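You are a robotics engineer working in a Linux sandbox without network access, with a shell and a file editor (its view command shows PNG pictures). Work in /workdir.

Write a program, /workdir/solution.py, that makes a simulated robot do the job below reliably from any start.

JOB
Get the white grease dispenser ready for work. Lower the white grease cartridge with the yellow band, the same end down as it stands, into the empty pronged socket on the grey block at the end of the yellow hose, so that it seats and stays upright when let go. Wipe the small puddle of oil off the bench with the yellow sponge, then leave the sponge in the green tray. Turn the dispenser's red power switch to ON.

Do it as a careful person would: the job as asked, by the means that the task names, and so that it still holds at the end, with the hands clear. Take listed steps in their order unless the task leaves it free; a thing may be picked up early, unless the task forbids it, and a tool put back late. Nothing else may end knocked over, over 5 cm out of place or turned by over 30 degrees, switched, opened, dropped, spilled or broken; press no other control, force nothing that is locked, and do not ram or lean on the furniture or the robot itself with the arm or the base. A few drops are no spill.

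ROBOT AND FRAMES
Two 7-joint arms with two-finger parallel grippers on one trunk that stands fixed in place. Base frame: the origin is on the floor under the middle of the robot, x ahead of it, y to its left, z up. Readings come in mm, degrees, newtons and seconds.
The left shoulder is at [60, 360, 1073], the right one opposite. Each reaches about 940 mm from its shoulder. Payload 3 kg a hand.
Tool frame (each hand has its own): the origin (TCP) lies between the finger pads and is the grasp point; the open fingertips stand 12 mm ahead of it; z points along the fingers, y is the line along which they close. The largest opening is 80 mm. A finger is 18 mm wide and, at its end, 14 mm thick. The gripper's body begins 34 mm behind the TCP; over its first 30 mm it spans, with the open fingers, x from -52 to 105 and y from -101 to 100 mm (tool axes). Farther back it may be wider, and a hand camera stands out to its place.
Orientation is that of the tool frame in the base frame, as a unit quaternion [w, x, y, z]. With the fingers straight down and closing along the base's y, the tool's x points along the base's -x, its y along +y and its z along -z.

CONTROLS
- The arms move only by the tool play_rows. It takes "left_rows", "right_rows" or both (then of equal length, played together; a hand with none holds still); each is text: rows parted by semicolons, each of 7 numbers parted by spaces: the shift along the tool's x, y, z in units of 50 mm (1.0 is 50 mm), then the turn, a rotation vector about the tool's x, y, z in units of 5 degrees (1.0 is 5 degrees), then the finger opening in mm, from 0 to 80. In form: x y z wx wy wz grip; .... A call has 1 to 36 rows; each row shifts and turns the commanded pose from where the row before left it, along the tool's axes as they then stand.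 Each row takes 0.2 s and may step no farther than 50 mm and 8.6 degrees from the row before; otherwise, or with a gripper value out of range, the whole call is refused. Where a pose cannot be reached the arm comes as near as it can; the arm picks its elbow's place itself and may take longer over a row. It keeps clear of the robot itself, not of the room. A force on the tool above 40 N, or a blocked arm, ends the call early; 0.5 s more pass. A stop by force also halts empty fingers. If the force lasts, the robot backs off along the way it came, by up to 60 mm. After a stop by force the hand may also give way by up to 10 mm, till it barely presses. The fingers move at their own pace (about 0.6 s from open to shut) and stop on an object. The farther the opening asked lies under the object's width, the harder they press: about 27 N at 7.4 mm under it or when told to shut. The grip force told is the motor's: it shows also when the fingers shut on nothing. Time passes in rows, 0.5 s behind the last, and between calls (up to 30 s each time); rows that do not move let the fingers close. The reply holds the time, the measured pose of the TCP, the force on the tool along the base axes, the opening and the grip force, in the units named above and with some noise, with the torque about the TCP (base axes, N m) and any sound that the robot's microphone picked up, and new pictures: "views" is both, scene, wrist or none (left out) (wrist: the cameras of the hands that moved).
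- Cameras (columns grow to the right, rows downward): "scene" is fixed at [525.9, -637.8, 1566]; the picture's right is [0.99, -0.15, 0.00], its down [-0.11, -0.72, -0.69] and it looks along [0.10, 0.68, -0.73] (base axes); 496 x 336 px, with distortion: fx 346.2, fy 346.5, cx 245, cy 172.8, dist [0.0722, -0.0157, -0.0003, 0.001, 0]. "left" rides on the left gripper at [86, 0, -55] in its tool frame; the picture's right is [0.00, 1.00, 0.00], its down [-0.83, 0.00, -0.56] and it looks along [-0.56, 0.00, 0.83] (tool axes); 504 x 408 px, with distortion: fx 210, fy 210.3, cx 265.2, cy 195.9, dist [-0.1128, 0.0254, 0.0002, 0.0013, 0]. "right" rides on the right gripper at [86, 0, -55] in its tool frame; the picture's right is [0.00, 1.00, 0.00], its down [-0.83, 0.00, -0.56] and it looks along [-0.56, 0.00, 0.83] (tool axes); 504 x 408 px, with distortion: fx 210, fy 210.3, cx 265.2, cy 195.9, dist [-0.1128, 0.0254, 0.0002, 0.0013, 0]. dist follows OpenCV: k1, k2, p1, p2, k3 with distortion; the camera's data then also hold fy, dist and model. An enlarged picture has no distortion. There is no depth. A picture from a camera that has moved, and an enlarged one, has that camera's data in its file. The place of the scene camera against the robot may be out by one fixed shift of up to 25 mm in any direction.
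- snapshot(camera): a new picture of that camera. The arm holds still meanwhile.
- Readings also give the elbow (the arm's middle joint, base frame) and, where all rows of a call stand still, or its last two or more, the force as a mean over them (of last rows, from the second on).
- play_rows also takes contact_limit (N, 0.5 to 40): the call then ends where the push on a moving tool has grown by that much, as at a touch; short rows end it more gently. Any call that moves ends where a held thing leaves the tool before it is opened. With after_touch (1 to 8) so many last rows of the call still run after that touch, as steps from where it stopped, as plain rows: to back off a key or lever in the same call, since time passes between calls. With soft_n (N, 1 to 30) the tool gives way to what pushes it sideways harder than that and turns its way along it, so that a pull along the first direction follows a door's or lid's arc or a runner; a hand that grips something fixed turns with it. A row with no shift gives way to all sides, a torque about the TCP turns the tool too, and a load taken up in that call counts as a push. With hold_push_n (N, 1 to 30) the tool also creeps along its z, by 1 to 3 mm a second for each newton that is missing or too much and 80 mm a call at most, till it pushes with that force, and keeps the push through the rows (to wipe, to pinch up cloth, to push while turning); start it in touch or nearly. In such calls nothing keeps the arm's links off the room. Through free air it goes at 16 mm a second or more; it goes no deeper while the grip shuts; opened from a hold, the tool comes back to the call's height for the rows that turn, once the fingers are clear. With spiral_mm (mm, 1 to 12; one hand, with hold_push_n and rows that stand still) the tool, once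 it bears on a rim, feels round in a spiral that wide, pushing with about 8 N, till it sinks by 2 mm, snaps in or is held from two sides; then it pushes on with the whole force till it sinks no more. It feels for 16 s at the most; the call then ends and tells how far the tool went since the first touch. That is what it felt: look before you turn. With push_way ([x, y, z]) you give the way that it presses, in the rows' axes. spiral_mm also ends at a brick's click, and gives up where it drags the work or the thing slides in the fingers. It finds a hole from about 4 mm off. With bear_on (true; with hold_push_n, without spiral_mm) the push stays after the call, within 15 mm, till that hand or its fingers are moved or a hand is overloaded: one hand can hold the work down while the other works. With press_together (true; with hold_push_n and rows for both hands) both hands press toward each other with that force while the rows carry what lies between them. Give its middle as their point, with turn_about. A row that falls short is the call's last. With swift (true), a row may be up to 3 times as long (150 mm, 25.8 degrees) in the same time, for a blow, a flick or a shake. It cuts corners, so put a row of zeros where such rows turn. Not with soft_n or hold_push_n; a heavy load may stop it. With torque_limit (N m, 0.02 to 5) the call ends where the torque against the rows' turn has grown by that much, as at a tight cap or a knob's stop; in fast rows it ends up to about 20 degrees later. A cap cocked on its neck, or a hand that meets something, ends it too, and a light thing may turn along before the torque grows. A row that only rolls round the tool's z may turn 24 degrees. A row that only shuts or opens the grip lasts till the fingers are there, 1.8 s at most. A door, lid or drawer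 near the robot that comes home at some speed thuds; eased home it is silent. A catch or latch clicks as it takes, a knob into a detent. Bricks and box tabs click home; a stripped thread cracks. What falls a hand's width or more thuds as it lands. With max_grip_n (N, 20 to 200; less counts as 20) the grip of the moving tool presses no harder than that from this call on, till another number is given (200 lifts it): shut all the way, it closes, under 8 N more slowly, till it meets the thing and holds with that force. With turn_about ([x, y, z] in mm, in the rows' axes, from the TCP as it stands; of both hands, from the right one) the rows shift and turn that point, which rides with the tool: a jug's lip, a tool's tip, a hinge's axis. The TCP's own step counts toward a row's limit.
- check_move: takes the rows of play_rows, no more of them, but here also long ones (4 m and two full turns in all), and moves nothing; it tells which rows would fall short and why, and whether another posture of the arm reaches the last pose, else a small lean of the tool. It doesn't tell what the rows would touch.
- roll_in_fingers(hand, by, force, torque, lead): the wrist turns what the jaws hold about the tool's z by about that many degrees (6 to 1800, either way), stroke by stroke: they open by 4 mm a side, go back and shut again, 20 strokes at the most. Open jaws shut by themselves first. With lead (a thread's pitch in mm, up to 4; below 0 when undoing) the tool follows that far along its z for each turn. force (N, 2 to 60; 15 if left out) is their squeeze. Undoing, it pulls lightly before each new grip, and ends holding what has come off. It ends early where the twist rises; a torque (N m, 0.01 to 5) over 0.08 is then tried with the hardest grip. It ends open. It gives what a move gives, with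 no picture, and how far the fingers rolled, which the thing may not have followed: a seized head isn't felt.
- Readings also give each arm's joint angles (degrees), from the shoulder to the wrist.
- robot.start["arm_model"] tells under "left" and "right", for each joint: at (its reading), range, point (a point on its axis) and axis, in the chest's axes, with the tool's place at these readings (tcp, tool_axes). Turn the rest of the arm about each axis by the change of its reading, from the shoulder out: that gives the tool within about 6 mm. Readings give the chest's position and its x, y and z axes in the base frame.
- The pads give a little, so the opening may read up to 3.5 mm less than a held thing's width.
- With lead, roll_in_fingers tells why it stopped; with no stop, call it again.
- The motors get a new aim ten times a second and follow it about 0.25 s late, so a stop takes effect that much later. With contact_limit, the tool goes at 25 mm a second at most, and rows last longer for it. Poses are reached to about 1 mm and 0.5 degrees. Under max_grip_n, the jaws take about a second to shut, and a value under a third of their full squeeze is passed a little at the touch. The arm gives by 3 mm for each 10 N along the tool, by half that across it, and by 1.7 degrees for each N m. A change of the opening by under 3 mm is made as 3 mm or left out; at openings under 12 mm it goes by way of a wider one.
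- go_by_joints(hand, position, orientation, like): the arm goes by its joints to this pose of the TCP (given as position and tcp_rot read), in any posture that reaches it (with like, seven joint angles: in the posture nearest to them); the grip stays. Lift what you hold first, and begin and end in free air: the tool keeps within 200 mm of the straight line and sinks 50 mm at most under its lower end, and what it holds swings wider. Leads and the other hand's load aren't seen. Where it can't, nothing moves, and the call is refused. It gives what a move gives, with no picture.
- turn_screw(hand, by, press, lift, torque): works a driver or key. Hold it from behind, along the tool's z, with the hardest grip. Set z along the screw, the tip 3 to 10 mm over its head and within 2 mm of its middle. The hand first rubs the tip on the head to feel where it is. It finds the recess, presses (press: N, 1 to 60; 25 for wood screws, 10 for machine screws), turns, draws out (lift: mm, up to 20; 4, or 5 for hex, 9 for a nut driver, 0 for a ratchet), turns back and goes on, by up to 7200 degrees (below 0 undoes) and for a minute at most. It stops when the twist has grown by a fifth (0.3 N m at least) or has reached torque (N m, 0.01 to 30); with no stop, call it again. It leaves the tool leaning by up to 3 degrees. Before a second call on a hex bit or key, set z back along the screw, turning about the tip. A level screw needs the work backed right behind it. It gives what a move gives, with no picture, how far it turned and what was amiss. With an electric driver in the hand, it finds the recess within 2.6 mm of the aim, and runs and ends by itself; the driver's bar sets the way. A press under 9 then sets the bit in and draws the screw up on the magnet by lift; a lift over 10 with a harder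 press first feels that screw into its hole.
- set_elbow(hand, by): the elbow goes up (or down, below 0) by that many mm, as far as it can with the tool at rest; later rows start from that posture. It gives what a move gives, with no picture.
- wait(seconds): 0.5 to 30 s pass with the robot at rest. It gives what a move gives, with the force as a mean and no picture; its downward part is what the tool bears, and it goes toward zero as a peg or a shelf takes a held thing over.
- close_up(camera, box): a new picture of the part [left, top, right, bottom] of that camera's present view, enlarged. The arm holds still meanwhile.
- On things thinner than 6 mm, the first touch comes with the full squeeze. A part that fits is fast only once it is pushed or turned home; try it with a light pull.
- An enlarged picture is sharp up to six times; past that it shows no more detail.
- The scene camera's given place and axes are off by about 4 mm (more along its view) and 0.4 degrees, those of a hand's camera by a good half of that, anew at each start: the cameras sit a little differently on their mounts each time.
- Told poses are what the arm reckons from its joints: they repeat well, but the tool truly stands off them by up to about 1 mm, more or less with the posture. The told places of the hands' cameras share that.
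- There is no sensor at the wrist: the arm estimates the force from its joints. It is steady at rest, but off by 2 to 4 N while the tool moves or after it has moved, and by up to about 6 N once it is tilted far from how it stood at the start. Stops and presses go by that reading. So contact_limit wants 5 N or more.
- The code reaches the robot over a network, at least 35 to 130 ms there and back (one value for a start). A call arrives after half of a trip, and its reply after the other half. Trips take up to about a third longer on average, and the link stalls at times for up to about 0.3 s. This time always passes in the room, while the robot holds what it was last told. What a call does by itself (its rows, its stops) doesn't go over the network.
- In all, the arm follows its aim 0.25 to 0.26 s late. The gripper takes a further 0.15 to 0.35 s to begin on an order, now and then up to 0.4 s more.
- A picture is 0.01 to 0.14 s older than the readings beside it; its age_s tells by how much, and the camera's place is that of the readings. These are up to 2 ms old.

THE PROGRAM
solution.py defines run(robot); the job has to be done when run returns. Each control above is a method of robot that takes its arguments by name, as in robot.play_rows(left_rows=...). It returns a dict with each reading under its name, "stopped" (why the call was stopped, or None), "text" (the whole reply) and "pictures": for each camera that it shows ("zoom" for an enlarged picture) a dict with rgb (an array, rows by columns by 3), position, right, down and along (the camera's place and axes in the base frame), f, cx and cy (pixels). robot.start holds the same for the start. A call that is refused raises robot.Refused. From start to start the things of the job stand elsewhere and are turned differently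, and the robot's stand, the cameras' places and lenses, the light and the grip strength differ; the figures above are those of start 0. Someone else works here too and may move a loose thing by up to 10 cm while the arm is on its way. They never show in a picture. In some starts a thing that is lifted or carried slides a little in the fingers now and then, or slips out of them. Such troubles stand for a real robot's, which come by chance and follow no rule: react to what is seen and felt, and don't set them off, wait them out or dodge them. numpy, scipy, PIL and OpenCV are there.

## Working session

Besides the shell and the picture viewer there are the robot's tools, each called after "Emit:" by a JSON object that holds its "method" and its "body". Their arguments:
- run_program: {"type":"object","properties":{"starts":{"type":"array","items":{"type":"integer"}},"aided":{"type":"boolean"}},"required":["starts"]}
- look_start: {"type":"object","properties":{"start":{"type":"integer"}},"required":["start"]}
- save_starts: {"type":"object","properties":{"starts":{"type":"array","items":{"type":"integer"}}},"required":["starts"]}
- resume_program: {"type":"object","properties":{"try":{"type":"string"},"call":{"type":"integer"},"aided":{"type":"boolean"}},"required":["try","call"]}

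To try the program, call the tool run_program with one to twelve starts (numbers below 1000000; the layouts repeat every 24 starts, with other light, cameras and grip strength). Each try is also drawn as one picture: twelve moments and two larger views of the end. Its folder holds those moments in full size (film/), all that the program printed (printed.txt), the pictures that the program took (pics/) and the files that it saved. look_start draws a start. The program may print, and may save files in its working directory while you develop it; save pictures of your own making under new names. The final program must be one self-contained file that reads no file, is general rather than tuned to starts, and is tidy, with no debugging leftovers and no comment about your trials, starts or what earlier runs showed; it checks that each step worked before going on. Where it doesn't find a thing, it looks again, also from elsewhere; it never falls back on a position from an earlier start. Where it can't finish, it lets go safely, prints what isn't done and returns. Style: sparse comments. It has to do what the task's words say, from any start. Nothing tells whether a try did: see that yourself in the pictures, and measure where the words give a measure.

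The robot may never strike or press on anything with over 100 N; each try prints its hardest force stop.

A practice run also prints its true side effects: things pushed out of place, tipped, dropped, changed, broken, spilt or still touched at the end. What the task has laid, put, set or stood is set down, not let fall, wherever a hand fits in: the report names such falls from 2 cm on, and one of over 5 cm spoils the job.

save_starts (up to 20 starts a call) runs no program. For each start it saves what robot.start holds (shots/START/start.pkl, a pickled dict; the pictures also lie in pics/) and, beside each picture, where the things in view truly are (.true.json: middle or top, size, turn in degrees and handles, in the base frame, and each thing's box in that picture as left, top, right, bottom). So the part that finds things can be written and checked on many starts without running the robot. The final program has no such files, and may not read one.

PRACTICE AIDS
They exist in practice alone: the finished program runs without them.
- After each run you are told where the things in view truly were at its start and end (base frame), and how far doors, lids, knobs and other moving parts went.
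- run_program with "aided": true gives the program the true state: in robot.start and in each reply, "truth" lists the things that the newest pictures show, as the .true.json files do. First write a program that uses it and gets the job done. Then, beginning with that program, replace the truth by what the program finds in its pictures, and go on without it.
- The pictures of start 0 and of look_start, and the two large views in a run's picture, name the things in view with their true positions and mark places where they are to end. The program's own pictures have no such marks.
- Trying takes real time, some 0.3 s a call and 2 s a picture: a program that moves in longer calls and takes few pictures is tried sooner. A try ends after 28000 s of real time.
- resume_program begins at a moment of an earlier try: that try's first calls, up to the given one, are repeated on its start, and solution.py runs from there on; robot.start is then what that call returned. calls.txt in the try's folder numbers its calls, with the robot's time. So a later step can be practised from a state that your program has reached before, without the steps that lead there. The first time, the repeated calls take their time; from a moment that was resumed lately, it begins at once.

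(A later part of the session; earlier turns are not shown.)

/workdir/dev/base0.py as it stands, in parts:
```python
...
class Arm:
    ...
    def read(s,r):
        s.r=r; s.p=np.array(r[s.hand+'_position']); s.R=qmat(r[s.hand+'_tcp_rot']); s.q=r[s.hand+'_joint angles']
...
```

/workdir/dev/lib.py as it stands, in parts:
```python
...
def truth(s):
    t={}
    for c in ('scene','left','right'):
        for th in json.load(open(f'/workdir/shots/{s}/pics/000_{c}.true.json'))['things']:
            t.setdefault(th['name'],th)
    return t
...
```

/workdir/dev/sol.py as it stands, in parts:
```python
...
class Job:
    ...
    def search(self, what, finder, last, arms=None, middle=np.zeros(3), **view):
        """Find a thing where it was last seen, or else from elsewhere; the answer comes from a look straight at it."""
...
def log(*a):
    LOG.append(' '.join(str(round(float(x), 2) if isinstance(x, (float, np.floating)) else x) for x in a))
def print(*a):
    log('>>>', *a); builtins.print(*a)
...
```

```bash
cd /workdir; cut -c1-250 runs/018_start137/log.txt | sed -n 1,140p
```

```text
  pic 0
  pic 1
  pic 2
station [890.17  61.65   0.  ] 0.14
right play 6 {} at [ 401.4 -410.2 1162.8] err [ 0.96 -0.22 -0.2 ] w 79.9 F [-0.1, 0.4, -1.8] t 3.8  
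left play 5 {} at [ 620.9  287.6 1078.2] err [0.34 0.3  0.87] w 79.9 F [0.8, -0.3, 1.0] t 5.4  
  pic 3
in socket [  0.   0. 860.] [0. 0. 1.] 0.0
found cartridge [715.95 276.33 820.  ] [-173.71  215.09  820.  ] 0.0 [0. 0. 1.]
plan left grasp [ 0.63 -0.11 -0.77] x [-0.75  0.13 -0.64] drop [ 0.56 -0.32 -0.77] to [890.17  61.65 860.  ] [0. 0. 1.]
left play 10 {} at [850.1  85.8 980.9] err [ 0.4   0.79 -0.21] w 79.9 F [1.7, -0.3, 1.2] t 8.5  
  pic 4
  pic 5
socket fit 205 [0.02 4.1  1.87]
socket [890.19  65.75   1.87] 0.24
left fingers 60.0 59.9
left play 8 {} at [665.8 285.4 988.1] err [0.49 0.14 0.82] w 59.9 F [1.1, -1.5, -0.5] t 12.3  
  pic 6
closing in [717.49 278.33 819.96] [ 1.14  1.76 -0.05] 1.0
left play 4 {} at [692.2 282.8 956.3] err [ 0.43  0.24 -0.3 ] w 59.9 F [0.3, -1.5, 1.6] t 13.9  
  pic 7
closing in [717.05 277.06 819.61] [-0.15 -1.19 -0.35] 0.96
left play 4 {} at [716.8 276.6 926.1] err [-0.14 -0.31  0.49] w 59.9 F [1.3, -1.6, 1.4] t 15.5  
left fingers 0 35.3
left play 8 {} at [ 717.4  276.7 1019.7] err [ 0.1   0.3  -0.39] w 35.3 F [1.7, -1.5, -1.0] t 19.4  
  pic 8
in hand [-0.48 -2.84 -0.35] grip [ 0.38 -2.39  0.34] [ 0. -0.  1.] 0.86
carry 0
>>> TEST DROP 0.73 [ -39.   50. 1019.]
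left play 13 {} at [ 850.6  114.7 1019.7] err [-40.84  47.57   0.19] w 0.0 F [0.9, -0.4, 1.9] t 24.3  
>>> seat_cartridge: the cartridge slipped out of the fingers
   at attempt:1616 > seat_cartridge:1313 > put_tube:1286 > carry_tube:1280 > travel:907 > move:899 > play:887 > check_hold:895
left fingers 60.0 59.9
left play 6 {'contact_limit': 10} at [ 822.2  129.1 1057.4] err [ 0.5   0.64 -0.71] w 59.9 F [1.2, -1.8, 0.4] t 29.3  
left play 8 {} at [ 619.8  289.  1076.6] err [-0.47 -0.14 -0.34] w 59.9 F [1.9, -1.0, 0.4] t 31.6  
  pic 9
in socket [  0.   0. 860.] [0. 0. 1.] 0.0
left play 5 {} at [ 737.9  160.9 1076.3] err [-0.36 -0.47 -1.03] w 59.9 F [-0.2, -0.5, 0.3] t 33.4  
  pic 10
found cartridge [832.38 134.29 820.  ] [-57.61  70.33 820.  ] 0.0 [0. 0. 1.]
plan left grasp [ 0.6  -0.22 -0.77] x [-0.72  0.26 -0.64] drop [ 0.56 -0.32 -0.77] to [890.18  64.11 860.  ] [0. 0. 1.]
left play 5 {} at [850.4  86.9 981.1] err [ 0.69 -0.57 -0.01] w 59.9 F [1.0, -1.2, -0.3] t 35.7  
  pic 11
  pic 12
socket fit 148 [-0.27  2.21  3.26]
socket [889.92  66.32   3.26] 0.17
left fingers 60.0 59.9
left play 3 {} at [784.2 151.3 986.9] err [ 0.14 -0.58 -0.38] w 59.9 F [0.4, -1.1, 0.8] t 38.8  
  pic 13
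closing in [833.48 135.12 820.28] [0.55 0.73 0.28] 0.96
left play 4 {} at [808.2 144.3 957.4] err [-0.57  0.48  0.48] w 59.9 F [0.4, -1.9, 0.6] t 41.2  
  pic 14
closing in [833.53 135.6  820.23] [ 0.25  0.36 -0.05] 0.96
left play 4 {} at [832.7 135.2 926.8] err [-0.48 -0.19  0.57] w 59.9 F [0.7, -1.2, 0.9] t 42.9  
left fingers 0 35.6
left play 8 {} at [ 833.2  135.6 1016.3] err [ 0.1  -0.1  -3.87] w 25.7 F [1.1, -1.8, 0.1] t 46.8 stopped in row 8 (left hand): the held thing left the tool; the commanded pose is now the  
>>> seat_cartridge: the cartridge slipped out of the fingers
   at attempt:1616 > seat_cartridge:1312 > pick_tube:1256 > move:899 > play:887 > check_hold:895
left fingers 60.0 59.8
left play 6 {'contact_limit': 10} at [ 803.3  147.3 1054.1] err [ 0.03  0.44 -0.74] w 59.8 F [2.3, -0.8, 0.1] t 51.4  
left play 4 {} at [ 739.2  162.3 1076.9] err [-0.41 -0.28 -0.66] w 59.8 F [1.6, -0.6, 0.6] t 52.9  
  pic 15
found cartridge [813.55 144.93 838.25] [-76.26  79.7  838.25] 141.13 [-0.78  0.63  0.  ]
plan left grasp [ 0.13 -0.25 -0.96] x [-0.77  0.58 -0.26] drop [ 0.97  0.   -0.26] to [769.62 215.11 820.  ] [0. 0. 1.]
left fingers 48.0 47.7
left play 5 {} at [729.4 225.  920.7] err [0.02 0.12 0.75] w 47.7 F [0.5, -0.9, 1.2] t 56.7  
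  pic 16
closing in [811.69 147.08 837.24] [-1.82  2.05  0.59] 1.0
left play 4 {} at [732.9 217.1 881.8] err [0.24 0.34 0.2 ] w 47.7 F [0.8, -1.1, 0.5] t 59.1  
  pic 17
closing in [812.67 146.6  837.14] [ 0.89 -0.52 -0.17] 0.99
left play 4 {} at [737.9 205.9 842.7] err [-0.76 -0.17 -0.55] w 47.7 F [0.5, 0.0, 1.5] t 60.8  
left fingers 0 34.9
left play 8 {} at [737.7 206.1 936.4] err [-0.2  0.  -0.5] w 34.9 F [0.9, -0.1, -1.4] t 64.7  
carry 0
left play 32 {} at [ 765.   215.  1010.2] err [ 0.13 -1.08  0.6 ] w 34.9 F [1.2, -2.0, 0.6] t 71.8  
left play 7 {} at [765.5 217.  959.9] err [ 0.63  0.92 -0.7 ] w 34.9 F [1.2, -1.3, 0.0] t 73.8  
left play 1 {} at [764.3 215.9 960.7] err [-0.57 -0.18  0.1 ] w 34.9 F [1.2, -0.5, 0.5] t 74.6  
left play 14 {'contact_limit': 6} at [765.1 216.  942.8] err [ 0.23 -0.08 34.2 ] w 12.8 F [-0.1, -1.2, 2.0] t 76.1 stopped in row 6 (left hand): the held thing left the tool; the commanded pose is now the  
>>> seat_cartridge: the cartridge slipped out of the fingers
   at attempt:1616 > seat_cartridge:1313 > put_tube:1294 > lower:918 > play:887 > check_hold:895
left fingers 48.0 47.7
left play 6 {'contact_limit': 10} at [717.2 215.9 955.1] err [ 0.25  0.   -0.81] w 47.7 F [1.0, -1.9, 1.6] t 80.3  
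left play 27 {} at [ 682.7  199.6 1051.8] err [-0.55  0.54  1.22] w 47.7 F [1.1, -0.2, -0.4] t 86.4  
  pic 18
in socket [  0.   0. 860.] [0. 0. 1.] 0.0
left play 2 {} at [ 714.5  234.3 1049.7] err [ 0.15 -1.04 -0.88] w 47.7 F [0.9, -1.5, 0.1] t 87.8  
  pic 19
found cartridge [765.45 214.77 838.25] [-124.17  149.67  838.25] 2.57 [1.   0.04 0.  ]
plan left grasp [ 0.29  0.01 -0.96] x [-0.96 -0.04 -0.29] drop [ 0.06  0.29 -0.96] to [757.61 156.32 838.25] [0.2  0.98 0.  ]
left fingers 48.0 47.7
left play 5 {} at [805.7 216.7 920.5] err [0.68 0.15 0.75] w 47.7 F [0.7, -0.6, 1.7] t 91.3  
  pic 20
closing in [767.   214.44 836.78] [ 1.5   0.21 -1.26] 0.81
left play 4 {} at [817.9 217.4 880.8] err [-0.31  0.12 -0.7 ] w 47.7 F [0.7, -0.2, 0.5] t 93.1  
  pic 21
closing in [766.08 214.51 838.29] [-0.91  0.1   0.07] 0.64
left play 4 {} at [828.4 218.5 844. ] err [-0.58  0.6   0.75] w 47.7 F [1.2, -0.2, 2.5] t 94.7  
left fingers 0 34.9
left play 8 {} at [828.9 218.7 937.2] err [ 0.3  0.3 -0.7] w 34.9 F [1.8, -0.9, -1.6] t 98.4  
carry 0
left play 16 {} at [770.2 216.8 938.1] err [ 0.48 -0.96  0.01] w 34.9 F [1.7, 0.7, 0.3] t 102.3  
left play 7 {} at [769.5 218.4 889.5] err [-0.22  0.64  0.41] w 34.9 F [0.8, 0.2, -0.2] t 104.3  
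left play 14 {'contact_limit': 6} at [770.1 218.7 844.2] err [0.38 0.94 7.11] w 34.9 F [1.0, 0.4, 1.6] t 107.9 stopped in row 14 (left hand): touch asked; the  
foot [0.16 0.98 0.08]
left fingers 48.0 48.1
left play 7 {} at [765.3 198.6 911.5] err [-0.47 -0.14  0.76] w 48.1 F [1.5, -0.1, 0.4] t 111.5  
seated None
left play 15 {} at [ 671.8  221.  1050.7] err [ 0.23 -0.89  0.12] w 48.1 F [0.8, -1.2, 1.2] t 115.3  
  pic 22
in socket [  0.   0. 860.] [0. 0. 1.] 0.0
found cartridge [754.31 157.15 838.25] [-135.46   92.08  838.25] 78.49 [0.2  0.98 0.  ]
plan left grasp [-0.03 -0.17 -0.98] x [-0.2  -0.97  0.17] drop [ 0.49 -0.85 -0.17] to [769.62 215.11 820.  ] [0. 0. 1.]
left fingers 48.0 48.1
left play 15 {} at [776.4 269.5 921.2] err [-0.63  0.75 -0.83] w 48.1 F [-0.6, -0.8, 1.2] t 121.2  
  pic 23
closing in [758.11 157.49 836.88] [ 3.9   0.32 -1.28] 0.96
left play 4 {} at [779.8 261.9 882.7] err [ 0.26 -0.37  0.06] w 48.1 F [0.8, -1.7, 1.3] t 122.8  
  pic 24
closing in [758.17 157.09 836.79] [-0.28 -0.36 -0.84] 0.91
left play 4 {} at [777.2 254.  843.6] err [-0.68 -1.1   0.35] w 48.1 F [-0.3, -0.7, 1.8] t 124.4  
left play 1 {} at [778.2 255.8 842.8] err [ 0.32  0.7  -0.45] w 48.1 F [-0.4, -0.3, 0.5] t 125.2  
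left fingers 0 34.9
left play 8 {} at [778.6 255.5 936.4] err [ 0.6 -0.4 -0.5] w 34.9 F [0.5, -1.3, -0.4] t 129.2  
  pic 25
in hand [-0.66 -1.44  1.27] grip [-5.42 -1.46  4.25] [0.2  0.98 0.01] 0.77
carry 0
left play 31 {} at [ 768.1  222.8 1013.9] err [ 0.17  2.27 -0.5 ] w 0.0 F [0.1, -2.5, -0.4] t 136.2 stopped in row 31 (left hand): the held thing left the tool; the commanded pose is now the 
>>> seat_cartridge: the cartridge slipped out of the fingers
   at attempt:1616 > seat_cartridge:1313 > put_tube:1286 > carry_tube:1280 > travel:907 > move:899 > play:887 > check_hold:895
left fingers 48.0 48.1
left play 6 {'contact_limit': 10} at [ 741.8  264.8 1023. ] err [ 0.14  0.49 -0.24] w 48.1 F [0.0, -2.8, 0.6] t 141.2  
left play 12 {} at [ 671.4  222.  1051.2] err [-0.44 -0.57  0.62] w 48.1 F [1.2, -0.5, 0.6] t 144.5  
  pic 26
in socket [  0.   0. 860.] [0. 0. 1.] 0.0
left play 3 {} at [ 743.5  238.9 1050.5] err [ 0.14 -0.43 -0.08] w 48.1 F [0.1, -1.6, 1.0] t 146.2  
  pic 27
found cartridge [807.91 256.3  838.25] [-81.59 191.08 838.25] -46.16 [ 0.69 -0.72  0.  ]
plan left grasp [ 0.2  -0.21 -0.96] x [-0.66  0.69 -0.29] drop [ 0.06  0.29 -0.96] to [757.61 156.32 838.25] [0.2  0.98 0.  ]
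left fingers 48.0 48.1
```

```bash
cd /workdir; for d in runs/0{11,14,15,16,17,18}_start*; do n=$(grep -c 'slipped out' $d/log.txt); t=$(grep -c 'TEST DROP' $d/log.txt); echo -n "$(basename $d):$((n-t))/$t  "; done; echo; ls runs/018_start137; cat runs/018_start137/printed.txt
```

```text
011_start14:0/0  011_start16:0/0  011_start19:2/0  011_start21:0/0  014_start100:0/0  014_start101:0/0  014_start102:0/0  014_start103:0/0  014_start104:0/0  014_start105:0/0  014_start106:0/0  014_start107:0/0  014_start108:0/0  014_start109:0/0  014_start110:0/0  014_start111:0/0  015_start112:1/0  015_start113:0/0  015_start114:0/0  015_start115:0/0  015_start116:0/0  015_start117:0/0  016_start120:0/1  016_start121:0/1  016_start122:0/1  016_start123:-1/1  016_start124:-1/1  016_start125:0/1  016_start126:0/1  016_start127:0/1  017_start128:0/1  017_start129:0/1  017_start130:0/1  017_start131:0/1  017_start132:0/1  017_start133:0/1  017_start134:0/1  017_start135:0/1  018_start128:2/1  018_start136:0/1  018_start137:4/1  018_start138:0/1  018_start139:1/1  018_start140:0/1  018_start141:0/1  018_start142:1/1  
calls.txt
film
film.png
kept.pkl
log.txt
pics
printed.txt
solution.py
TEST DROP 0.73 [ -39.   50. 1019.]
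seat_cartridge: the cartridge slipped out of the fingers
seat_cartridge: the cartridge slipped out of the fingers
seat_cartridge: the cartridge slipped out of the fingers
seat_cartridge: the cartridge slipped out of the fingers
seat_cartridge: the cartridge slipped out of the fingers
seated True
```

```bash
cd /workdir; for d in runs/0{16,17,18}_start*; do echo "== $(basename $d) holds: $(grep -c 'fingers 0 ' $d/log.txt)"; grep -E 'found cart|left the tool|fingers 0 ' $d/log.txt | sed -E 's/found cartridge \[[^]]*\] //; s/ play .* w / w /; s/; the commanded.*//' | cut -c1-110 | tr '\n' '|' | cut -c1-700; echo; done
```

```text
== 016_start120 holds: 3
[-85.09 109.68 820.  ] 0.0 [0. 0. 1.]|left fingers 0 35.7|[-49.27  81.43 838.25] 86.31 [0.06 1.   0.  ]|left fingers 0 35.0|[-121.53  143.09  820.  ] 0.0 [0. 0. 1.]|left fingers 0 36.1|

== 016_start121 holds: 5
[ 24.12 280.23 820.  ] 0.0 [0. 0. 1.]|left fingers 0 35.9|[ 12.49 183.05 838.25] 135.89 [-0.72  0.7   0.  ]|left fingers 0 35.1|[-199.9   296.06  838.25] -25.46 [ 0.9  -0.43  0.  ]|left fingers 0 35.9|[-139.51  207.49  838.25] -25.09 [ 0.91 -0.42  0.  ]|left fingers 0 35.9|[-140.19  207.28  838.25] -24.62 [ 0.91 -0.42  0.  ]|left fingers 0 35.9|

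== 016_start122 holds: 3
[-115.59  249.12  820.  ] 0.0 [0. 0. 1.]|left fingers 0 35.0|[-105.63  202.8   838.25] -100.0 [-0.17 -0.98  0.  ]|left fingers 0 34.8|[-118.48  177.17  820.  ] 0.0 [0. 0. 1.]|left fingers 0 35.0|

== 016_start123 holds: 2
[-153.71  181.68  820.  ] 0.0 [0. 0. 1.]|left fingers 0 35.8|left w 5.1 F [0.4, 1.4, -0.1] t 20.2 stopped in row 6 (left hand): the held thing left the tool|>>> seat_cartridge: the left hand fell short: stopped in row 6 (left hand): the held thing left the tool|[-152.46  182.32  820.  ] 0.0 [0. 0. 1.]|left fingers 0 35.8|

== 016_start124 holds: 2
[-44.2  223.33 820.  ] 0.0 [0. 0. 1.]|left fingers 0 36.8|left w 18.8 F [1.4, -1.6, -0.9] t 22.3 stopped in row 7 (left hand): the held thing left the tool|>>> seat_cartridge: the left hand fell short: stopped in row 7 (left hand): the held thing left the tool|[-44.39 226.15 820.  ] 0.0 [0. 0. 1.]|left fingers 0 36.2|

== 016_start125 holds: 4
[ 16.49 209.32 820.  ] 0.0 [0. 0. 1.]|left fingers 0 36.3|[-83.61 183.78 838.25] -142.52 [-0.79 -0.61  0.  ]|left fingers 0 35.1|[-127.25  121.71  838.25] 80.29 [0.17 0.99 0.  ]|left fingers 0 35.1|[-119.32  155.07  820.  ] 0.0 [0. 0. 1.]|left fingers 0 36.3|

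== 016_start126 holds: 2
[-114.8   251.02  820.  ] 0.0 [0. 0. 1.]|left fingers 0 36.2|[-100.73  216.54  820.  ] 0.0 [0. 0. 1.]|left fingers 0 35.9|

== 016_start127 holds: 2
[-178.01  201.45  820.  ] 0.0 [0. 0. 1.]|left fingers 0 36.3|[-147.51  167.82  820.  ] 0.0 [0. 0. 1.]|left fingers 0 35.9|

== 017_start128 holds: 1
[-15.74 118.34 820.  ] 0.0 [0. 0. 1.]|left fingers 0 35.9|[ -5.82  67.77 838.25] 91.07 [-0.02  1.    0.  ]|[ -6.5   67.55 838.25] 90.52 [-0.01  1.    0.  ]|[ -6.28  67.52 838.25] 90.43 [-0.01  1.    0.  ]|[ -5.27  67.51 838.25] 91.04 [-0.02  1.    0.  ]|[ -5.42  67.66 838.25] 90.98 [-0.02  1.    0.  ]|[ -5.88  67.73 838.25] 90.56 [-0.01  1.    0.  ]|

== 017_start129 holds: 3
[-23.21 196.24 820.  ] 0.0 [0. 0. 1.]|left fingers 0 36.3|left w 0.0 F [1.1, 0.9, -0.5] t 16.9 stopped in row 5 (left hand): the held thing left the tool|[-21.67 195.18 820.  ] 0.0 [0. 0. 1.]|left fingers 0 36.3|[  8.51   0.34 860.09] -0.0 [0.01 0.   1.  ]|left fingers 0 36.6|

== 017_start130 holds: 3
[-116.36  272.1   820.  ] 0.0 [0. 0. 1.]|left fingers 0 36.0|[-65.5   92.39 838.25] -149.62 [-0.86 -0.51  0.  ]|left fingers 0 35.1|[-119.06  149.86  820.  ] 0.0 [0. 0. 1.]|left fingers 0 35.7|

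== 017_start131 holds: 2
[-149.69  185.99  820.  ] 0.0 [0. 0. 1.]|left fingers 0 35.7|[-139.51  127.92  838.25] -116.81 [-0.45 -0.89  0.  ]|left fingers 0 35.8|

== 017_start132 holds: 3
[-154.79  101.69  820.  ] 0.0 [0. 0. 1.]|left fingers 0 36.0|[-73.22  48.73 820.  ] 0.0 [0. 0. 1.]|left fingers 0 35.8|[-148.78  178.82  820.  ] 0.0 [0. 0. 1.]|left fingers 0 36.0|

== 017_start133 holds: 2
[-59.5  165.75 820.  ] 0.0 [0. 0. 1.]|left fingers 0 36.2|[-49.39 132.7  820.  ] 0.0 [0. 0. 1.]|left fingers 0 36.2|

== 017_start134 holds: 4
[-17.34 272.9  820.  ] 0.0 [0. 0. 1.]|left fingers 0 35.7|[-185.2   175.08  838.25] 61.92 [0.47 0.88 0.  ]|left fingers 0 35.1|[-128.61   92.08  838.25] 127.54 [-0.61  0.79  0.  ]|left fingers 0 34.9|[-121.78  146.01  820.  ] 0.0 [0. 0. 1.]|left fingers 0 35.7|

== 017_start135 holds: 2
[-151.11  219.09  820.  ] 0.0 [0. 0. 1.]|left fingers 0 36.0|[-111.95  161.01  820.  ] 0.0 [0. 0. 1.]|left fingers 0 35.8|

== 018_start128 holds: 5
[-15.42 118.29 820.  ] 0.0 [0. 0. 1.]|left fingers 0 36.0|[ -7.8   73.24 820.  ] 0.0 [0. 0. 1.]|left fingers 0 36.0|left w 0.0 F [0.0, 1.0, 3.0] t 44.0 stopped in row 8 (left hand): the held thing left the tool|[-11.93  96.44 838.25] 100.91 [-0.19  0.98  0.  ]|left fingers 0 35.1|left w 0.0 F [-0.9, -0.1, 1.6] t 63.2 stopped in row 6 (left hand): the held thing left the tool|[ -0.44 111.45 838.25] 103.94 [-0.24  0.97  0.  ]|left fingers 0 34.9|[-119.58  151.74  820.  ] 0.0 [0. 0. 1.]|left fingers 0 35.9|

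== 018_start136 holds: 1
[-27.92 153.16 820.  ] 0.0 [0. 0. 1.]|left fingers 0 35.3|

== 018_start137 holds: 8
[-173.71  215.09  820.  ] 0.0 [0. 0. 1.]|left fingers 0 35.3|[-57.61  70.33 820.  ] 0.0 [0. 0. 1.]|left fingers 0 35.6|left w 25.7 F [1.1, -1.8, 0.1] t 46.8 stopped in row 8 (left hand): the held thing left the tool|[-76.26  79.7  838.25] 141.13 [-0.78  0.63  0.  ]|left fingers 0 34.9|left w 12.8 F [-0.1, -1.2, 2.0] t 76.1 stopped in row 6 (left hand): the held thing left the tool|[-124.17  149.67  838.25] 2.57 [1.   0.04 0.  ]|left fingers 0 34.9|[-135.46   92.08  838.25] 78.49 [0.2  0.98 0.  ]|left fingers 0 34.9|left w 0.0 F [0.1, -2.5, -0.4] t 136.2 stopped in row 31 (left hand): the held thing left the tool|[-81.59 191.08 838.25] -46.16 [ 0.69 -0.72  0.  ]|left fingers 0 35.3|left w 0.0

== 018_start138 holds: 2
[-129.06  253.45  820.  ] 0.0 [0. 0. 1.]|left fingers 0 36.3|[-47.11  91.34 820.  ] 0.0 [0. 0. 1.]|left fingers 0 36.6|

== 018_start139 holds: 3
[-169.69  272.98  820.  ] 0.0 [0. 0. 1.]|left fingers 0 36.1|[-48.73  79.42 820.  ] 0.0 [0. 0. 1.]|left fingers 0 35.8|left w 0.0 F [-2.4, -0.3, 1.9] t 50.4 stopped in row 6 (left hand): the held thing left the tool|[-48.69  77.94 820.  ] 0.0 [0. 0. 1.]|left fingers 0 35.8|

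== 018_start140 holds: 2
[-111.19  281.94  820.  ] 0.0 [0. 0. 1.]|left fingers 0 36.6|[-46.48 126.78 820.  ] 0.0 [0. 0. 1.]|left fingers 0 37.0|

== 018_start141 holds: 2
[ 47.72 266.16 820.  ] 0.0 [0. 0. 1.]|left fingers 0 35.4|[-26.18 227.68 820.  ] 0.0 [0. 0. 1.]|left fingers 0 35.9|

== 018_start142 holds: 2
[-235.54  201.85  820.  ] 0.0 [0. 0. 1.]|left fingers 0 35.7|[-153.98   96.2   838.25] -105.71 [-0.27 -0.96  0.  ]|left fingers 0 35.0|left w 0.0 F [0.1, -2.6, -1.4] t 52.8 stopped in row 16 (left hand): the held thing left the tool|[-92.62  56.92 834.08] -77.0 [ 0.23 -0.94  0.27]|[-94.17  57.1  835.44] -77.12 [ 0.24 -0.94  0.26]|[-92.6   56.78 833.82] -77.08 [ 0.22 -0.94  0.27]|[-92.51  56.9  833.38] -77.73 [ 0.23 -0.94  0.27]|[-91.17  56.52 832.93] -77.97 [ 0.21 -0.94  0.28]|
```

View /workdir/runs/018_start136/film.png

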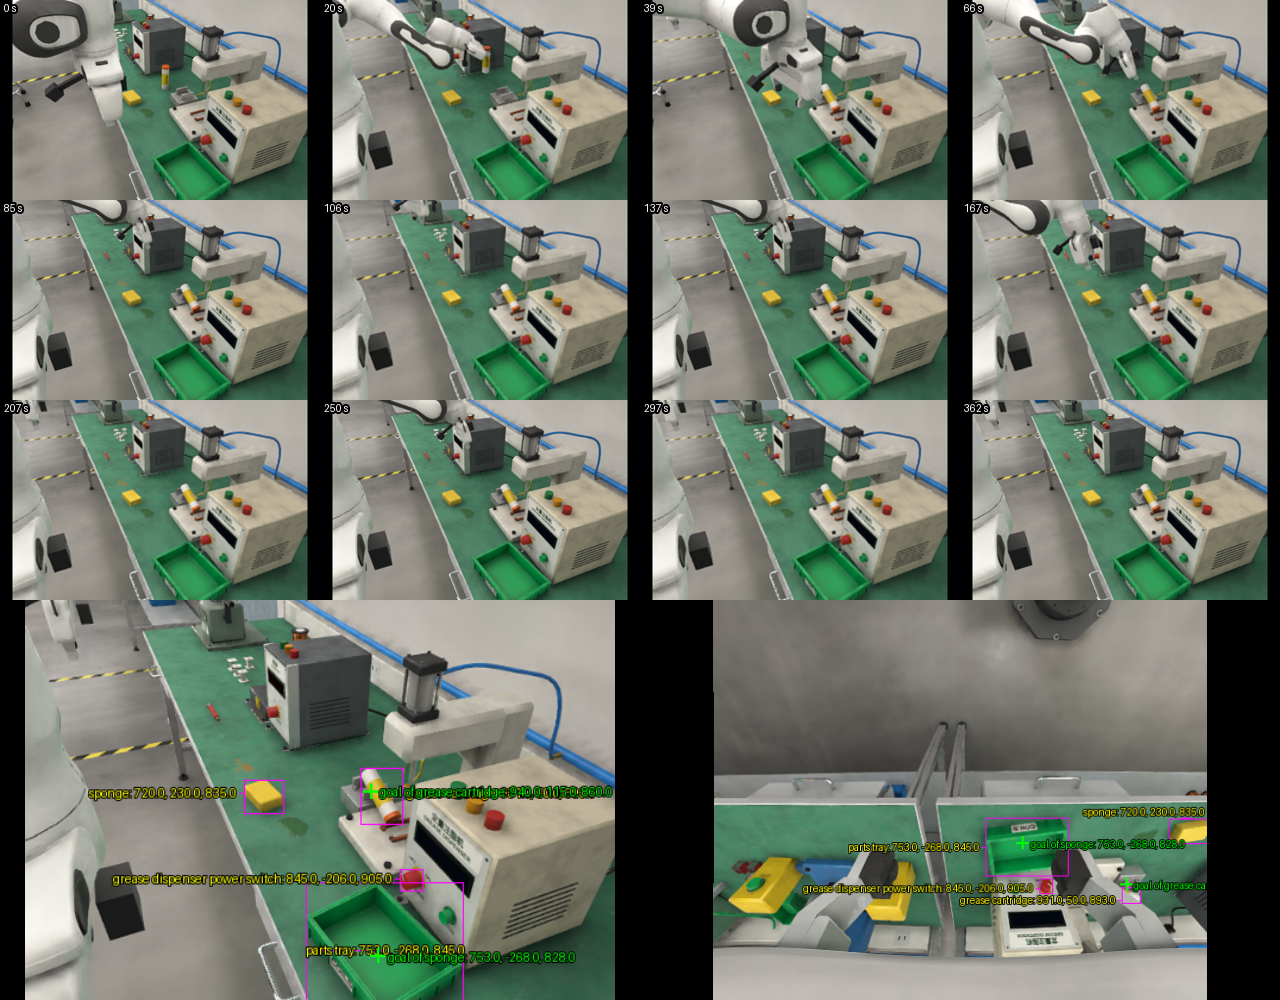

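```bash
cd /workdir; cat dev/kv.py dev/tl.py dev/td.py; cut -c1-200 runs/018_start136/log.txt | sed -n 28,70p
```

```text
import sys, pickle, glob, numpy as np, cv2
from lib import *
import sol
from sol import *
def kept(n):
    n=str(n).split('.'); d=glob.glob(f'/workdir/runs/{int(n[0]):03d}_start{n[1] if len(n)>1 else "*"}')[0]
    return pickle.load(open(d+'/kept.pkl','rb'))
def P(k): return Picture(*k)
def dots(im,pic,pts,col=(255,0,255),k=1):
    for p in pic.project(pts):
        cv2.circle(im,tuple(np.round((p+.5)*k-.5).astype(int)),1,col,-1)
def up(k,f=1): 
    im=np.ascontiguousarray(np.asarray(k[0]['rgb'],np.uint8)); return cv2.resize(im,None,fx=f,fy=f,interpolation=cv2.INTER_CUBIC)
if __name__=='__main__':
    ims=[]
    for a in sys.argv[1:]:
        if '.' in a: K=kept(a); run=a; continue
        i=int(a); im=up(K[i]); im=cv2.resize(im,(504,408)); cv2.putText(im,f'{run}:{i}',(5,20),0,0.7,(255,0,255),2); ims.append(im)
    save('/tmp/v.png',grid(ims,min(3,len(ims))))
import os; os.environ['OMP_NUM_THREADS']='1'; os.environ['OPENBLAS_NUM_THREADS']='1'
from tp import *
from multiprocessing import Pool
def case(a):
    s,k=a; J=mkjob(s); rng=np.random.default_rng(s*100+k); room=J.room('cartridge')
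    for _ in range(500):
        drop=J.tube[0]+(J.at(0,0)-J.tube[0])*rng.uniform(0.1,1); c=drop+turn(Z,rng.uniform(0,360))@X*rng.uniform(40,140)
        t=lying_tube([*c[:2],rng.uniform(0,360)])
        if room.gap(placed(t,rings(0,np.linspace(0,125,12),1)),18)>0 and local(J.station,c)[0]>-300 and local(J.station,c)[1]>-40: break
    J.tube=t; t0=time.time(); st=0; res='loop'
    try:
        for st in range(4):
            if J.plan_tube(J.socket(),SEATING_HOLDS): res='ok'; break
            J.tube=J.plan_staging()[3]
    except Setback as e: res='FAIL'
    l=local(J.station,c); a=J.nearest_first(c)[0]
    return s,k,res,st,l[:2].round(),round((heading(t[1][:,2])-heading(J.station[1][:,0])+180)%360-180),'rel %d'%((heading(t[1][:,2])-heading(c-a.shoulder)+180)%360-180),'dist %d'%np.linalg.norm((c-a.shoulder)[:2]),'gap %d'%room.gap(placed(t,TUBE_POINTS),far=99),'%.0fs'%(time.time()-t0)
if __name__=='__main__':
    R=Pool(int(os.environ.get('N',4))).map(case,[(s,k) for s in range(24) for k in range(int(sys.argv[1]))],1)
    for r in R:
        if r[2]!='ok': builtins.print(*r)
    builtins.print(collections.Counter((r[2],r[3]) for r in R), max(int(r[-1][:-1]) for r in R))
from tp import *
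def mk(s,k):
    J=mkjob(s); rng=np.random.default_rng(s*100+k); room=J.room('cartridge')
    for _ in range(500):
        drop=J.tube[0]+(J.at(0,0)-J.tube[0])*rng.uniform(0.1,1); c=drop+turn(Z,rng.uniform(0,360))@X*rng.uniform(40,140)
        t=lying_tube([*c[:2],rng.uniform(0,360)])
        if room.gap(placed(t,rings(0,np.linspace(0,125,12),1)),18)>0 and local(J.station,c)[0]>-300 and local(J.station,c)[1]>-40: break
    J.tube=t; return J
if __name__=='__main__':
  for a in sys.argv[1:]:
    J=mk(*map(int,a.split('.'))); room=J.room('cartridge'); arm=J.arms[0]; builtins.print('==',a)
    for hold in LYING_HOLDS:
        pitch,roll,depth=hold; out=[]
        for az in (0,14,-14):
            pose=shifted((placed(J.tube,(125-depth)*Z),J.tube[1]@aim(az,pitch,roll)),5*Z)
            r=arm.reach_left(pose)
            if r<3: continue
            g=hand_gap([pose,backed(pose,45)],room,48); res=''
            if g>=4:
                try:
                    st='route'; p=arm.route(arm.posture._replace(opening=48),backed(pose,80),J.room())[1]
                    st='down'; p=arm.glide(p,[pose],room); st='lift'; p=arm.glide(p._replace(opening=37),[lifted(pose,J.tube)],room); res='OK'
                except Blocked as e: res=st+':'+str(e)
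            if g!=-1: out.append(f'az{az} r{r:.0f} g{g:.0f} {res}')
        if out: builtins.print(hold,' | '.join(out))
>>> TEST DROP 0.89 [   2.   -1. 1021.]
left play 8 {} at [ 938.4  115.  1020.3] err [-0.4   0.45 -0.15] w 0.0 F [2.0, 1.1, -1.4] t 23.8  
>>> seat_cartridge: the cartridge slipped out of the fingers
   at attempt:1616 > seat_cartridge:1313 > put_tube:1286 > carry_tube:1280 > travel:907 > move:899 > play:887 > check_hold:895
left fingers 60.0 59.9
left play 6 {'contact_limit': 10} at [ 898.   129.7 1045.3] err [ 0.21 -0.21 -0.11] w 59.9 F [0.8, 0.8, 0.1] t 28.1  
left play 8 {} at [ 814.8  280.  1075.5] err [-0.7  -0.37  0.81] w 59.9 F [-0.9, 1.4, -2.1] t 30.4  
  pic 9
  pic 10
left play 3 {} at [ 739.4  293.  1127.9] err [ 0.35 -0.69 -0.15] w 59.9 F [-0.6, 0.7, -0.3] t 32.2  
  pic 11
in socket [  0.   0. 860.] [0. 0. 1.] 0.0
left play 11 {} at [ 400.3  409.8 1164.4] err [0.2 0.  1.5] w 59.9 F [-0.7, 2.3, -0.2] t 35.4  
right play 10 {} at [ 652.4 -187.2 1128.3] err [-0.82 -1.27  0.25] w 80.1 F [0.4, -1.6, 0.6] t 38.8  
  pic 12
right play 10 {} at [ 400.9 -409.8 1163. ] err [0.8 0.4 0.1] w 80.1 F [0.7, -2.7, -0.9] t 42.6  
left play 15 {} at [ 797.4  115.8 1073.5] err [ 0.11  1.58 -1.13] w 59.9 F [-0.7, 1.6, -0.9] t 46.2  
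  pic 13
left play 3 {} at [ 862.5   74.6 1018.2] err [ 1.04 -0.25 -0.44] w 59.9 F [-1.9, 0.4, -1.0] t 47.8  
  pic 14
left play 3 {} at [ 796.4  110.5 1073.1] err [ 0.85  0.32 -0.11] w 59.9 F [-0.2, 3.1, -1.0] t 50.5  
  pic 15
left play 13 {} at [ 661.1  516.6 1127.4] err [ 0.68  0.22 -0.65] w 59.9 F [-2.2, -0.2, -1.8] t 54.2  
  pic 16
left play 9 {} at [ 846.3  298.1 1097.6] err [-0.92 -0.26 -0.59] w 59.9 F [-1.0, 1.9, -1.7] t 57.6  
  pic 17
left play 8 {} at [ 681.4   78.3 1097.7] err [ 0.44  0.37 -0.49] w 59.9 F [0.8, 1.0, -0.5] t 60.1  
  pic 18
left play 6 {} at [ 864.4   84.9 1018.3] err [-0.37 -0.11 -0.34] w 59.9 F [-0.8, 0.2, -1.5] t 62.6  
  pic 19
left play 3 {} at [ 801.4  108.5 1067.8] err [ 0.09  0.01 -0.59] w 59.9 F [0.6, 2.0, -0.5] t 64.7  
  pic 20
left play 3 {} at [ 862.5   76.5 1019.7] err [-0.19 -0.24  1.06] w 59.9 F [-0.8, 1.5, -0.5] t 66.3  
  pic 21
left play 17 {} at [ 400.2  411.3 1159.6] err [ 0.1  1.5 -3.3] w 59.9 F [-1.3, 0.4, -0.9] t 71.2  
left play 1 {} at [ 400.3  410.1 1163.1] err [0.2 0.3 0.2] w 59.9 F [-1.6, 1.4, -1.9] t 72.0  
right play 7 {} at [ 640.3 -381.8 1128.6] err [-0.51 -0.49  0.55] w 80.1 F [1.6, -1.1, 0.3] t 74.7  
  pic 22
in socket [-130.54 -201.44  999.37] [-0.55 -0.7   0.46] 0.0
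>>> seat_cartridge: the cartridge is nowhere to be seen
   at attempt:1616 > seat_cartridge:1309 > locate_tube:1198 > search:1146
right play 5 {'contact_limit': 10} at [ 641.  -382.1 1178.3] err [ 0.7 -0.2 -0.3] w 80.1 F [1.2, -1.2, -2.2] t 78.2  
right play 7 {} at [ 399.5 -409.4 1160.8] err [-0.6  0.8 -2.1] w 80.1 F [0.5, -1.9, -0.2] t 80.2  
```

View /workdir/runs/016_start125/film.png

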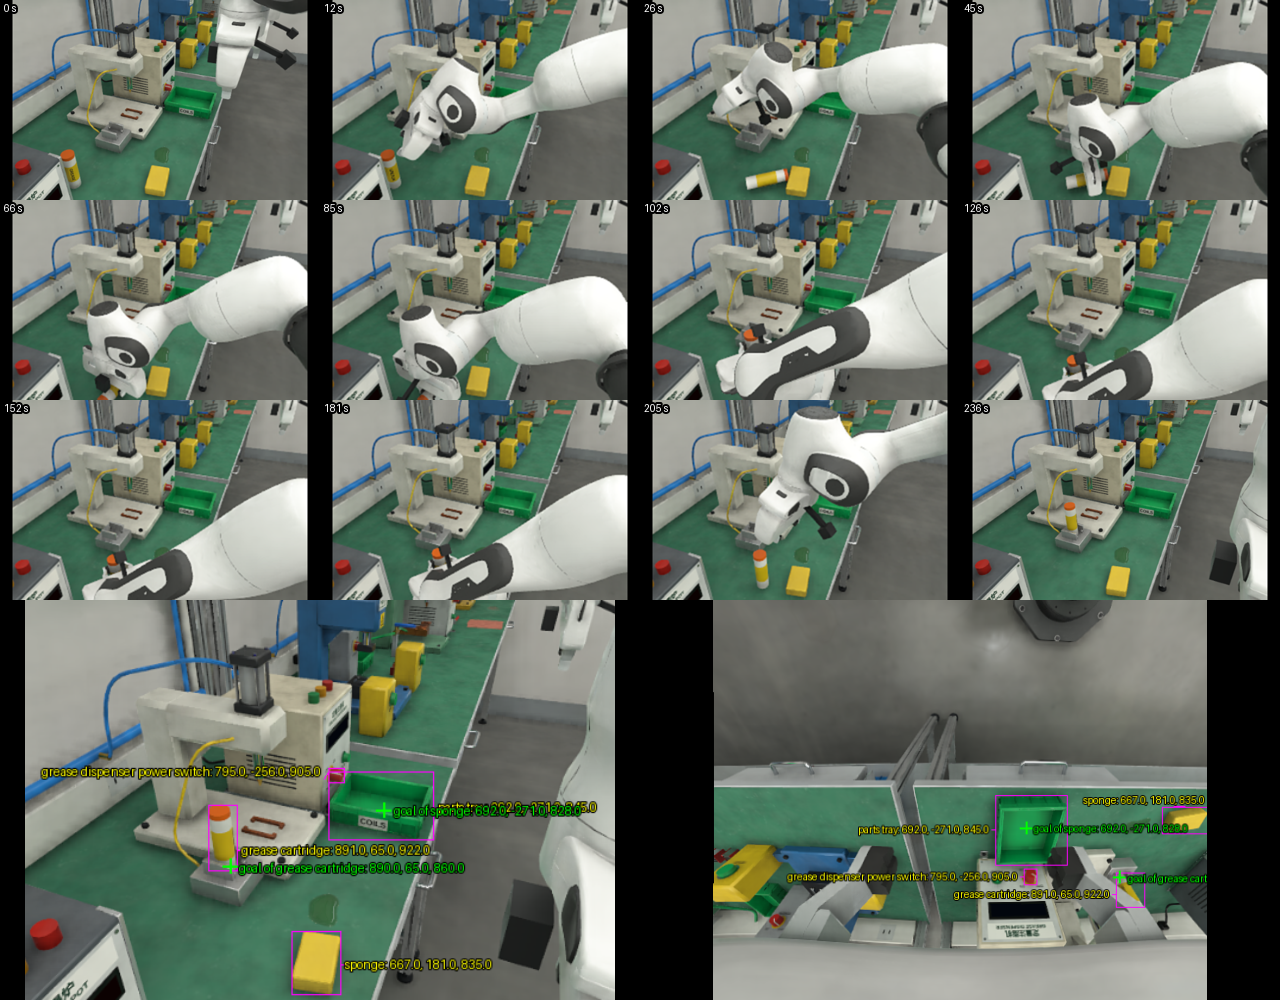

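```bash
cd /workdir; grep -l 'has moved' runs/*/printed.txt; grep -h '>>>' runs/0{14,15,16,17,18}_*/log.txt | sed 's/TEST DROP.*/TEST DROP/' | cut -c1-100 | sort | uniq -c | sort -rn
```

```text
runs/015_start112/printed.txt
runs/015_start113/printed.txt
runs/015_start114/printed.txt
runs/015_start115/printed.txt
runs/015_start116/printed.txt
runs/015_start117/printed.txt
     31 >>> seat_cartridge: the cartridge slipped out of the fingers
     24 >>> TEST DROP
     21 >>> seated True
     18 >>> Done.
     11 >>> seat_cartridge: no grasp reaches the cartridge
      6 >>> wipe_oil: the sponge has moved
      6 >>> seat_cartridge: the cartridge is nowhere to be seen
      6 >>> seat_cartridge: the cartridge has moved
      3 >>> seated False
      2 >>> wipe_oil: out of reach
      2 >>> seat_cartridge: the cartridge does not go down
      2 >>> seat_cartridge: no free way
      1 >>> wipe_oil: the sponge does not lie flat on the bench
      1 >>> seat_cartridge: the left hand fell short: stopped in row 7 (left hand): the held thing left the 
      1 >>> seat_cartridge: the left hand fell short: stopped in row 6 (left hand): the held thing left the 
      1 >>> FAKE tray [-33. -34.   0.]
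      1 >>> FAKE tray [ 7. 34.  0.]
      1 >>> FAKE tray [ 25. -79.   0.]
      1 >>> FAKE tray [ 23. -15.   0.]
      1 >>> FAKE tray [  4. -82.   0.]
      1 >>> FAKE sponge [73. 30.  0.]
      1 >>> FAKE sponge [55. 64.  0.]
      1 >>> FAKE sponge [37. 63.  0.]
      1 >>> FAKE sponge [10. 69.  0.]
      1 >>> FAKE sponge [-0. 88.  0.]
      1 >>> FAKE sponge [ -8. -27.   0.]
      1 >>> FAKE cartridge [20. 42.  0.]
      1 >>> FAKE cartridge [-99.   7.   0.]
      1 >>> FAKE cartridge [-46.  72.   0.]
      1 >>> FAKE cartridge [-21.  37.   0.]
      1 >>> FAKE cartridge [ 21. -58.   0.]
      1 >>> FAKE cartridge [ -2. -29.   0.]
```

```bash
cd /workdir/dev; cat lib.py | head -40; cat tp.py | head -30
```

```text
import pickle, json, numpy as np, cv2
def load(s): return pickle.load(open(f'/workdir/shots/{s}/start.pkl','rb'))
def truth(s):
    t={}
    for c in ('scene','left','right'):
        for th in json.load(open(f'/workdir/shots/{s}/pics/000_{c}.true.json'))['things']:
            t.setdefault(th['name'],th)
    return t
def save(name,rgb): cv2.imwrite(name,np.ascontiguousarray(rgb[...,::-1]))
def grid(ims,n):
    h=max(i.shape[0] for i in ims); w=max(i.shape[1] for i in ims)
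    ims=[np.pad(i,((0,h-i.shape[0]),(0,w-i.shape[1]),(0,0))) for i in ims]
    while len(ims)%n: ims.append(np.zeros_like(ims[0]))
    return np.vstack([np.hstack(ims[i:i+n]) for i in range(0,len(ims),n)])
def axes(c): return np.array([c['right'],c['down'],c['along']],float)
def proj(c,P):
    Q=(np.asarray(P,float)-c['position'])@axes(c).T
    x,y=Q[...,0]/Q[...,2],Q[...,1]/Q[...,2]
    if 'dist' in c:
        k1,k2,p1,p2,k3=c['dist']; r=x*x+y*y; s=1+r*(k1+r*(k2+r*k3))
        x,y=x*s+2*p1*x*y+p2*(r+2*x*x),y*s+p1*(r+2*y*y)+2*p2*x*y
    return np.stack([c['cx']+c['f']*x,c['cy']+c.get('fy',c['f'])*y],-1)
def ray(c,uv):
    K=np.array([[c['f'],0,c['cx']],[0,c.get('fy',c['f']),c['cy']],[0,0,1]])
    n=cv2.undistortPointsIter(np.array(uv,float).reshape(-1,1,2),K,np.array(c.get('dist',np.zeros(5))),None,None,(3,30,1e-9)).reshape(-1,2)
    d=np.c_[n,np.ones(len(n))]@axes(c); return d/np.linalg.norm(d,axis=1)[:,None]
def onz(c,uv,z,ax=2):
    d=ray(c,uv); return c['position']+d*((z-c['position'][ax])/d[:,ax])[:,None]
def tri(obs):
    A=np.zeros((3,3)); b=np.zeros(3)
    for c,uv in obs:
        d=ray(c,uv)[0]; M=np.eye(3)-np.outer(d,d); A+=M; b+=M@c['position']
    p=np.linalg.solve(A,b); return np.round(p,1),[round(float(np.linalg.norm(proj(c,p)-uv)),1) for c,uv in obs]
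def drawbox(im,c,lo,hi,T=lambda p:p,col=(255,0,255),k=1):
    import itertools
    C=np.array(list(itertools.product(*zip(lo,hi))),float)
    for i in range(8):
        for b in (1,2,4):
            if not i&b:
                P=T(np.linspace(C[i],C[i|b],12))
from lib import load,truth
import sol,time,sys
from sol import *
class Fake:
    Refused=KeyError
    def __init__(s,d): s.start=d
def mkjob(s):
    t=truth(s); J=Job(Fake(load(s))); k=t['cartridge socket']
    J.station=flat_pose(*k['top'][:2],k['yaw']+90); J.tube=standing_tube(t['grease cartridge']['centre'])
    cs=np.array(t['sponge']['corners']); e=cs[1]-cs[0] if np.linalg.norm(cs[1]-cs[0])>70 else cs[2]-cs[1]
    J.sponge=flat_pose(*t['sponge']['centre'][:2],heading(e),835); J.tray=flat_pose(*t['parts tray']['centre'][:2],t['parts tray']['yaw'],820)
    return J
if __name__=='__main__':
  for s in range(24):
    J=mkjob(s); t0=time.time()
    plan=J.plan_tube(J.socket(),SEATING_HOLDS); room=J.room('cartridge'); out=f'{s} '
    if plan:
        arm,g,d=plan
        out+=arm.side+' az %.0f pitch %.0f drop az %.0f'%(heading(g[1][:,2]),90-angle(g[1][:,2],-Z),heading(d[1][:,2])-heading(J.station[1][:,0]))+' gap %.0f %.0f reach %.0f %.0f'%(hand_gap([g],room,60),hand_gap([d],room,60),arm.reach_left(g),arm.reach_left(d))
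    J.tube=J.socket(); oil=placed(J.station,np.vstack([rings(1,[0])*[27,36,0]+[-187,-7,820]]))
    out+=' | wipe '+str([len(J.wipe_options(a,oil)) for a in J.arms])+' tray '+str([len(best_first(J.tray_poses(a),99)) for a in J.arms])
    face=placed(J.station,KNOB_FACE); a=J.nearest_first(face)[0]; J.sponge=shifted(J.tray,19*Z)
    try: poses=J.plan_stroke(a,face,90); out+=' '+a.side+' '+sol.LOG[-1]
    except Setback as e: out+=str(e)
    builtins.print(out,'%.1fs'%(time.time()-t0))
```

```bash
cd /workdir/dev; cat > mvd.py <<'E'
import glob,re,numpy as np,sys
from lib import truth
for d in sorted(glob.glob('/workdir/runs/0*_start*')):
    run,s=int(d.split('/')[-1][:3]),int(d.split('start')[1])
    if run<int(sys.argv[1]): continue
    try: L=open(d+'/log.txt').read().split('\n')
    except: continue
    t=truth(s%24); out=[]
    for what,name in (('cartridge','grease cartridge'),('sponge','sponge'),('tray','parts tray')):
        f=[np.array(re.search(r'\[([^]]*)\]',l).group(1).split(),float) for l in L if l.startswith('found '+what)]
        if f: out.append(f'{what[0]} {np.linalg.norm(f[0][:2]-t[name]["centre"][:2]):.0f}' + (f'..{np.linalg.norm(f[-1][:2]-t[name]["centre"][:2]):.0f}' if what=='tray' else ''))
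    print(run,s,*out,end=' | ')
E
python3 mvd.py 11
```

```text
11 14 c 1 s 1 t 1..1 | 11 16 c 5 s 3 t 2..2 | 11 19 c 1 s 1 t 1..1 | 11 21 c 3 s 2 t 1..2 | 12 16 s 3 t 2..2 | 13 16 s 3 t 2..2 | 14 100 c 2 s 2 t 3..4 | 14 101 c 4 s 4 t 4..4 | 14 102 c 1 s 3 t 1..1 | 14 103 c 3 s 2 t 5..2 | 14 104 c 4 s 1 t 4..0 | 14 105 c 2 s 1 t 2..2 | 14 106 c 2 s 3 t 1..1 | 14 107 c 2 s 1 t 1..2 | 14 108 c 1 s 1 t 2..2 | 14 109 c 3 s 2 t 1..1 | 14 110 c 3 s 4 t 5..5 | 14 111 c 4 s 3 t 4..3 | 15 112 c 2 s 1 t 3..3 | 15 113 c 3 s 3 t 2..4 | 15 114 c 0 s 2 t 1..3 | 15 115 c 2 s 1 t 6..7 | 15 116 c 3 s 1 t 2..3 | 15 117 c 1 s 2 t 2..3 | 16 120 c 5 | 16 121 c 3 | 16 122 c 2 | 16 123 c 1 | 16 124 c 4 | 16 125 c 2 | 16 126 c 6 | 16 127 c 4 | 17 128 c 5 | 17 129 c 6 | 17 130 c 1 | 17 131 c 2 | 17 132 c 4 | 17 133 c 3 | 17 134 c 5 | 17 135 c 2 | 18 128 c 5 | 18 136 c 6 | 18 137 c 1 | 18 138 c 3 | 18 139 c 1 | 18 140 c 4 | 18 141 c 4 | 18 142 c 4 | 
```

```bash
cd /workdir/dev; grep -E 'station|found sponge' ../runs/018_start142/log.txt ../runs/018_start136/log.txt; grep -n -B3 'found cartridge' ../runs/018_start142/log.txt | grep pic | tr '\n' ' '; python3 kv.py 18.142 14 15 16 18.136 13 14 15 2>&1 | tail -3
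```

```text
../runs/018_start142/log.txt:station [890.09  66.19   0.  ] 0.42
../runs/018_start136/log.txt:station [935.06 117.84   0.  ] 0.18
7-  pic 3 35-  pic 9 37-  pic 10 65-  pic 16 67-  pic 17 73-  pic 18 79-  pic 19 85-  pic 20 91-  pic 21 
```

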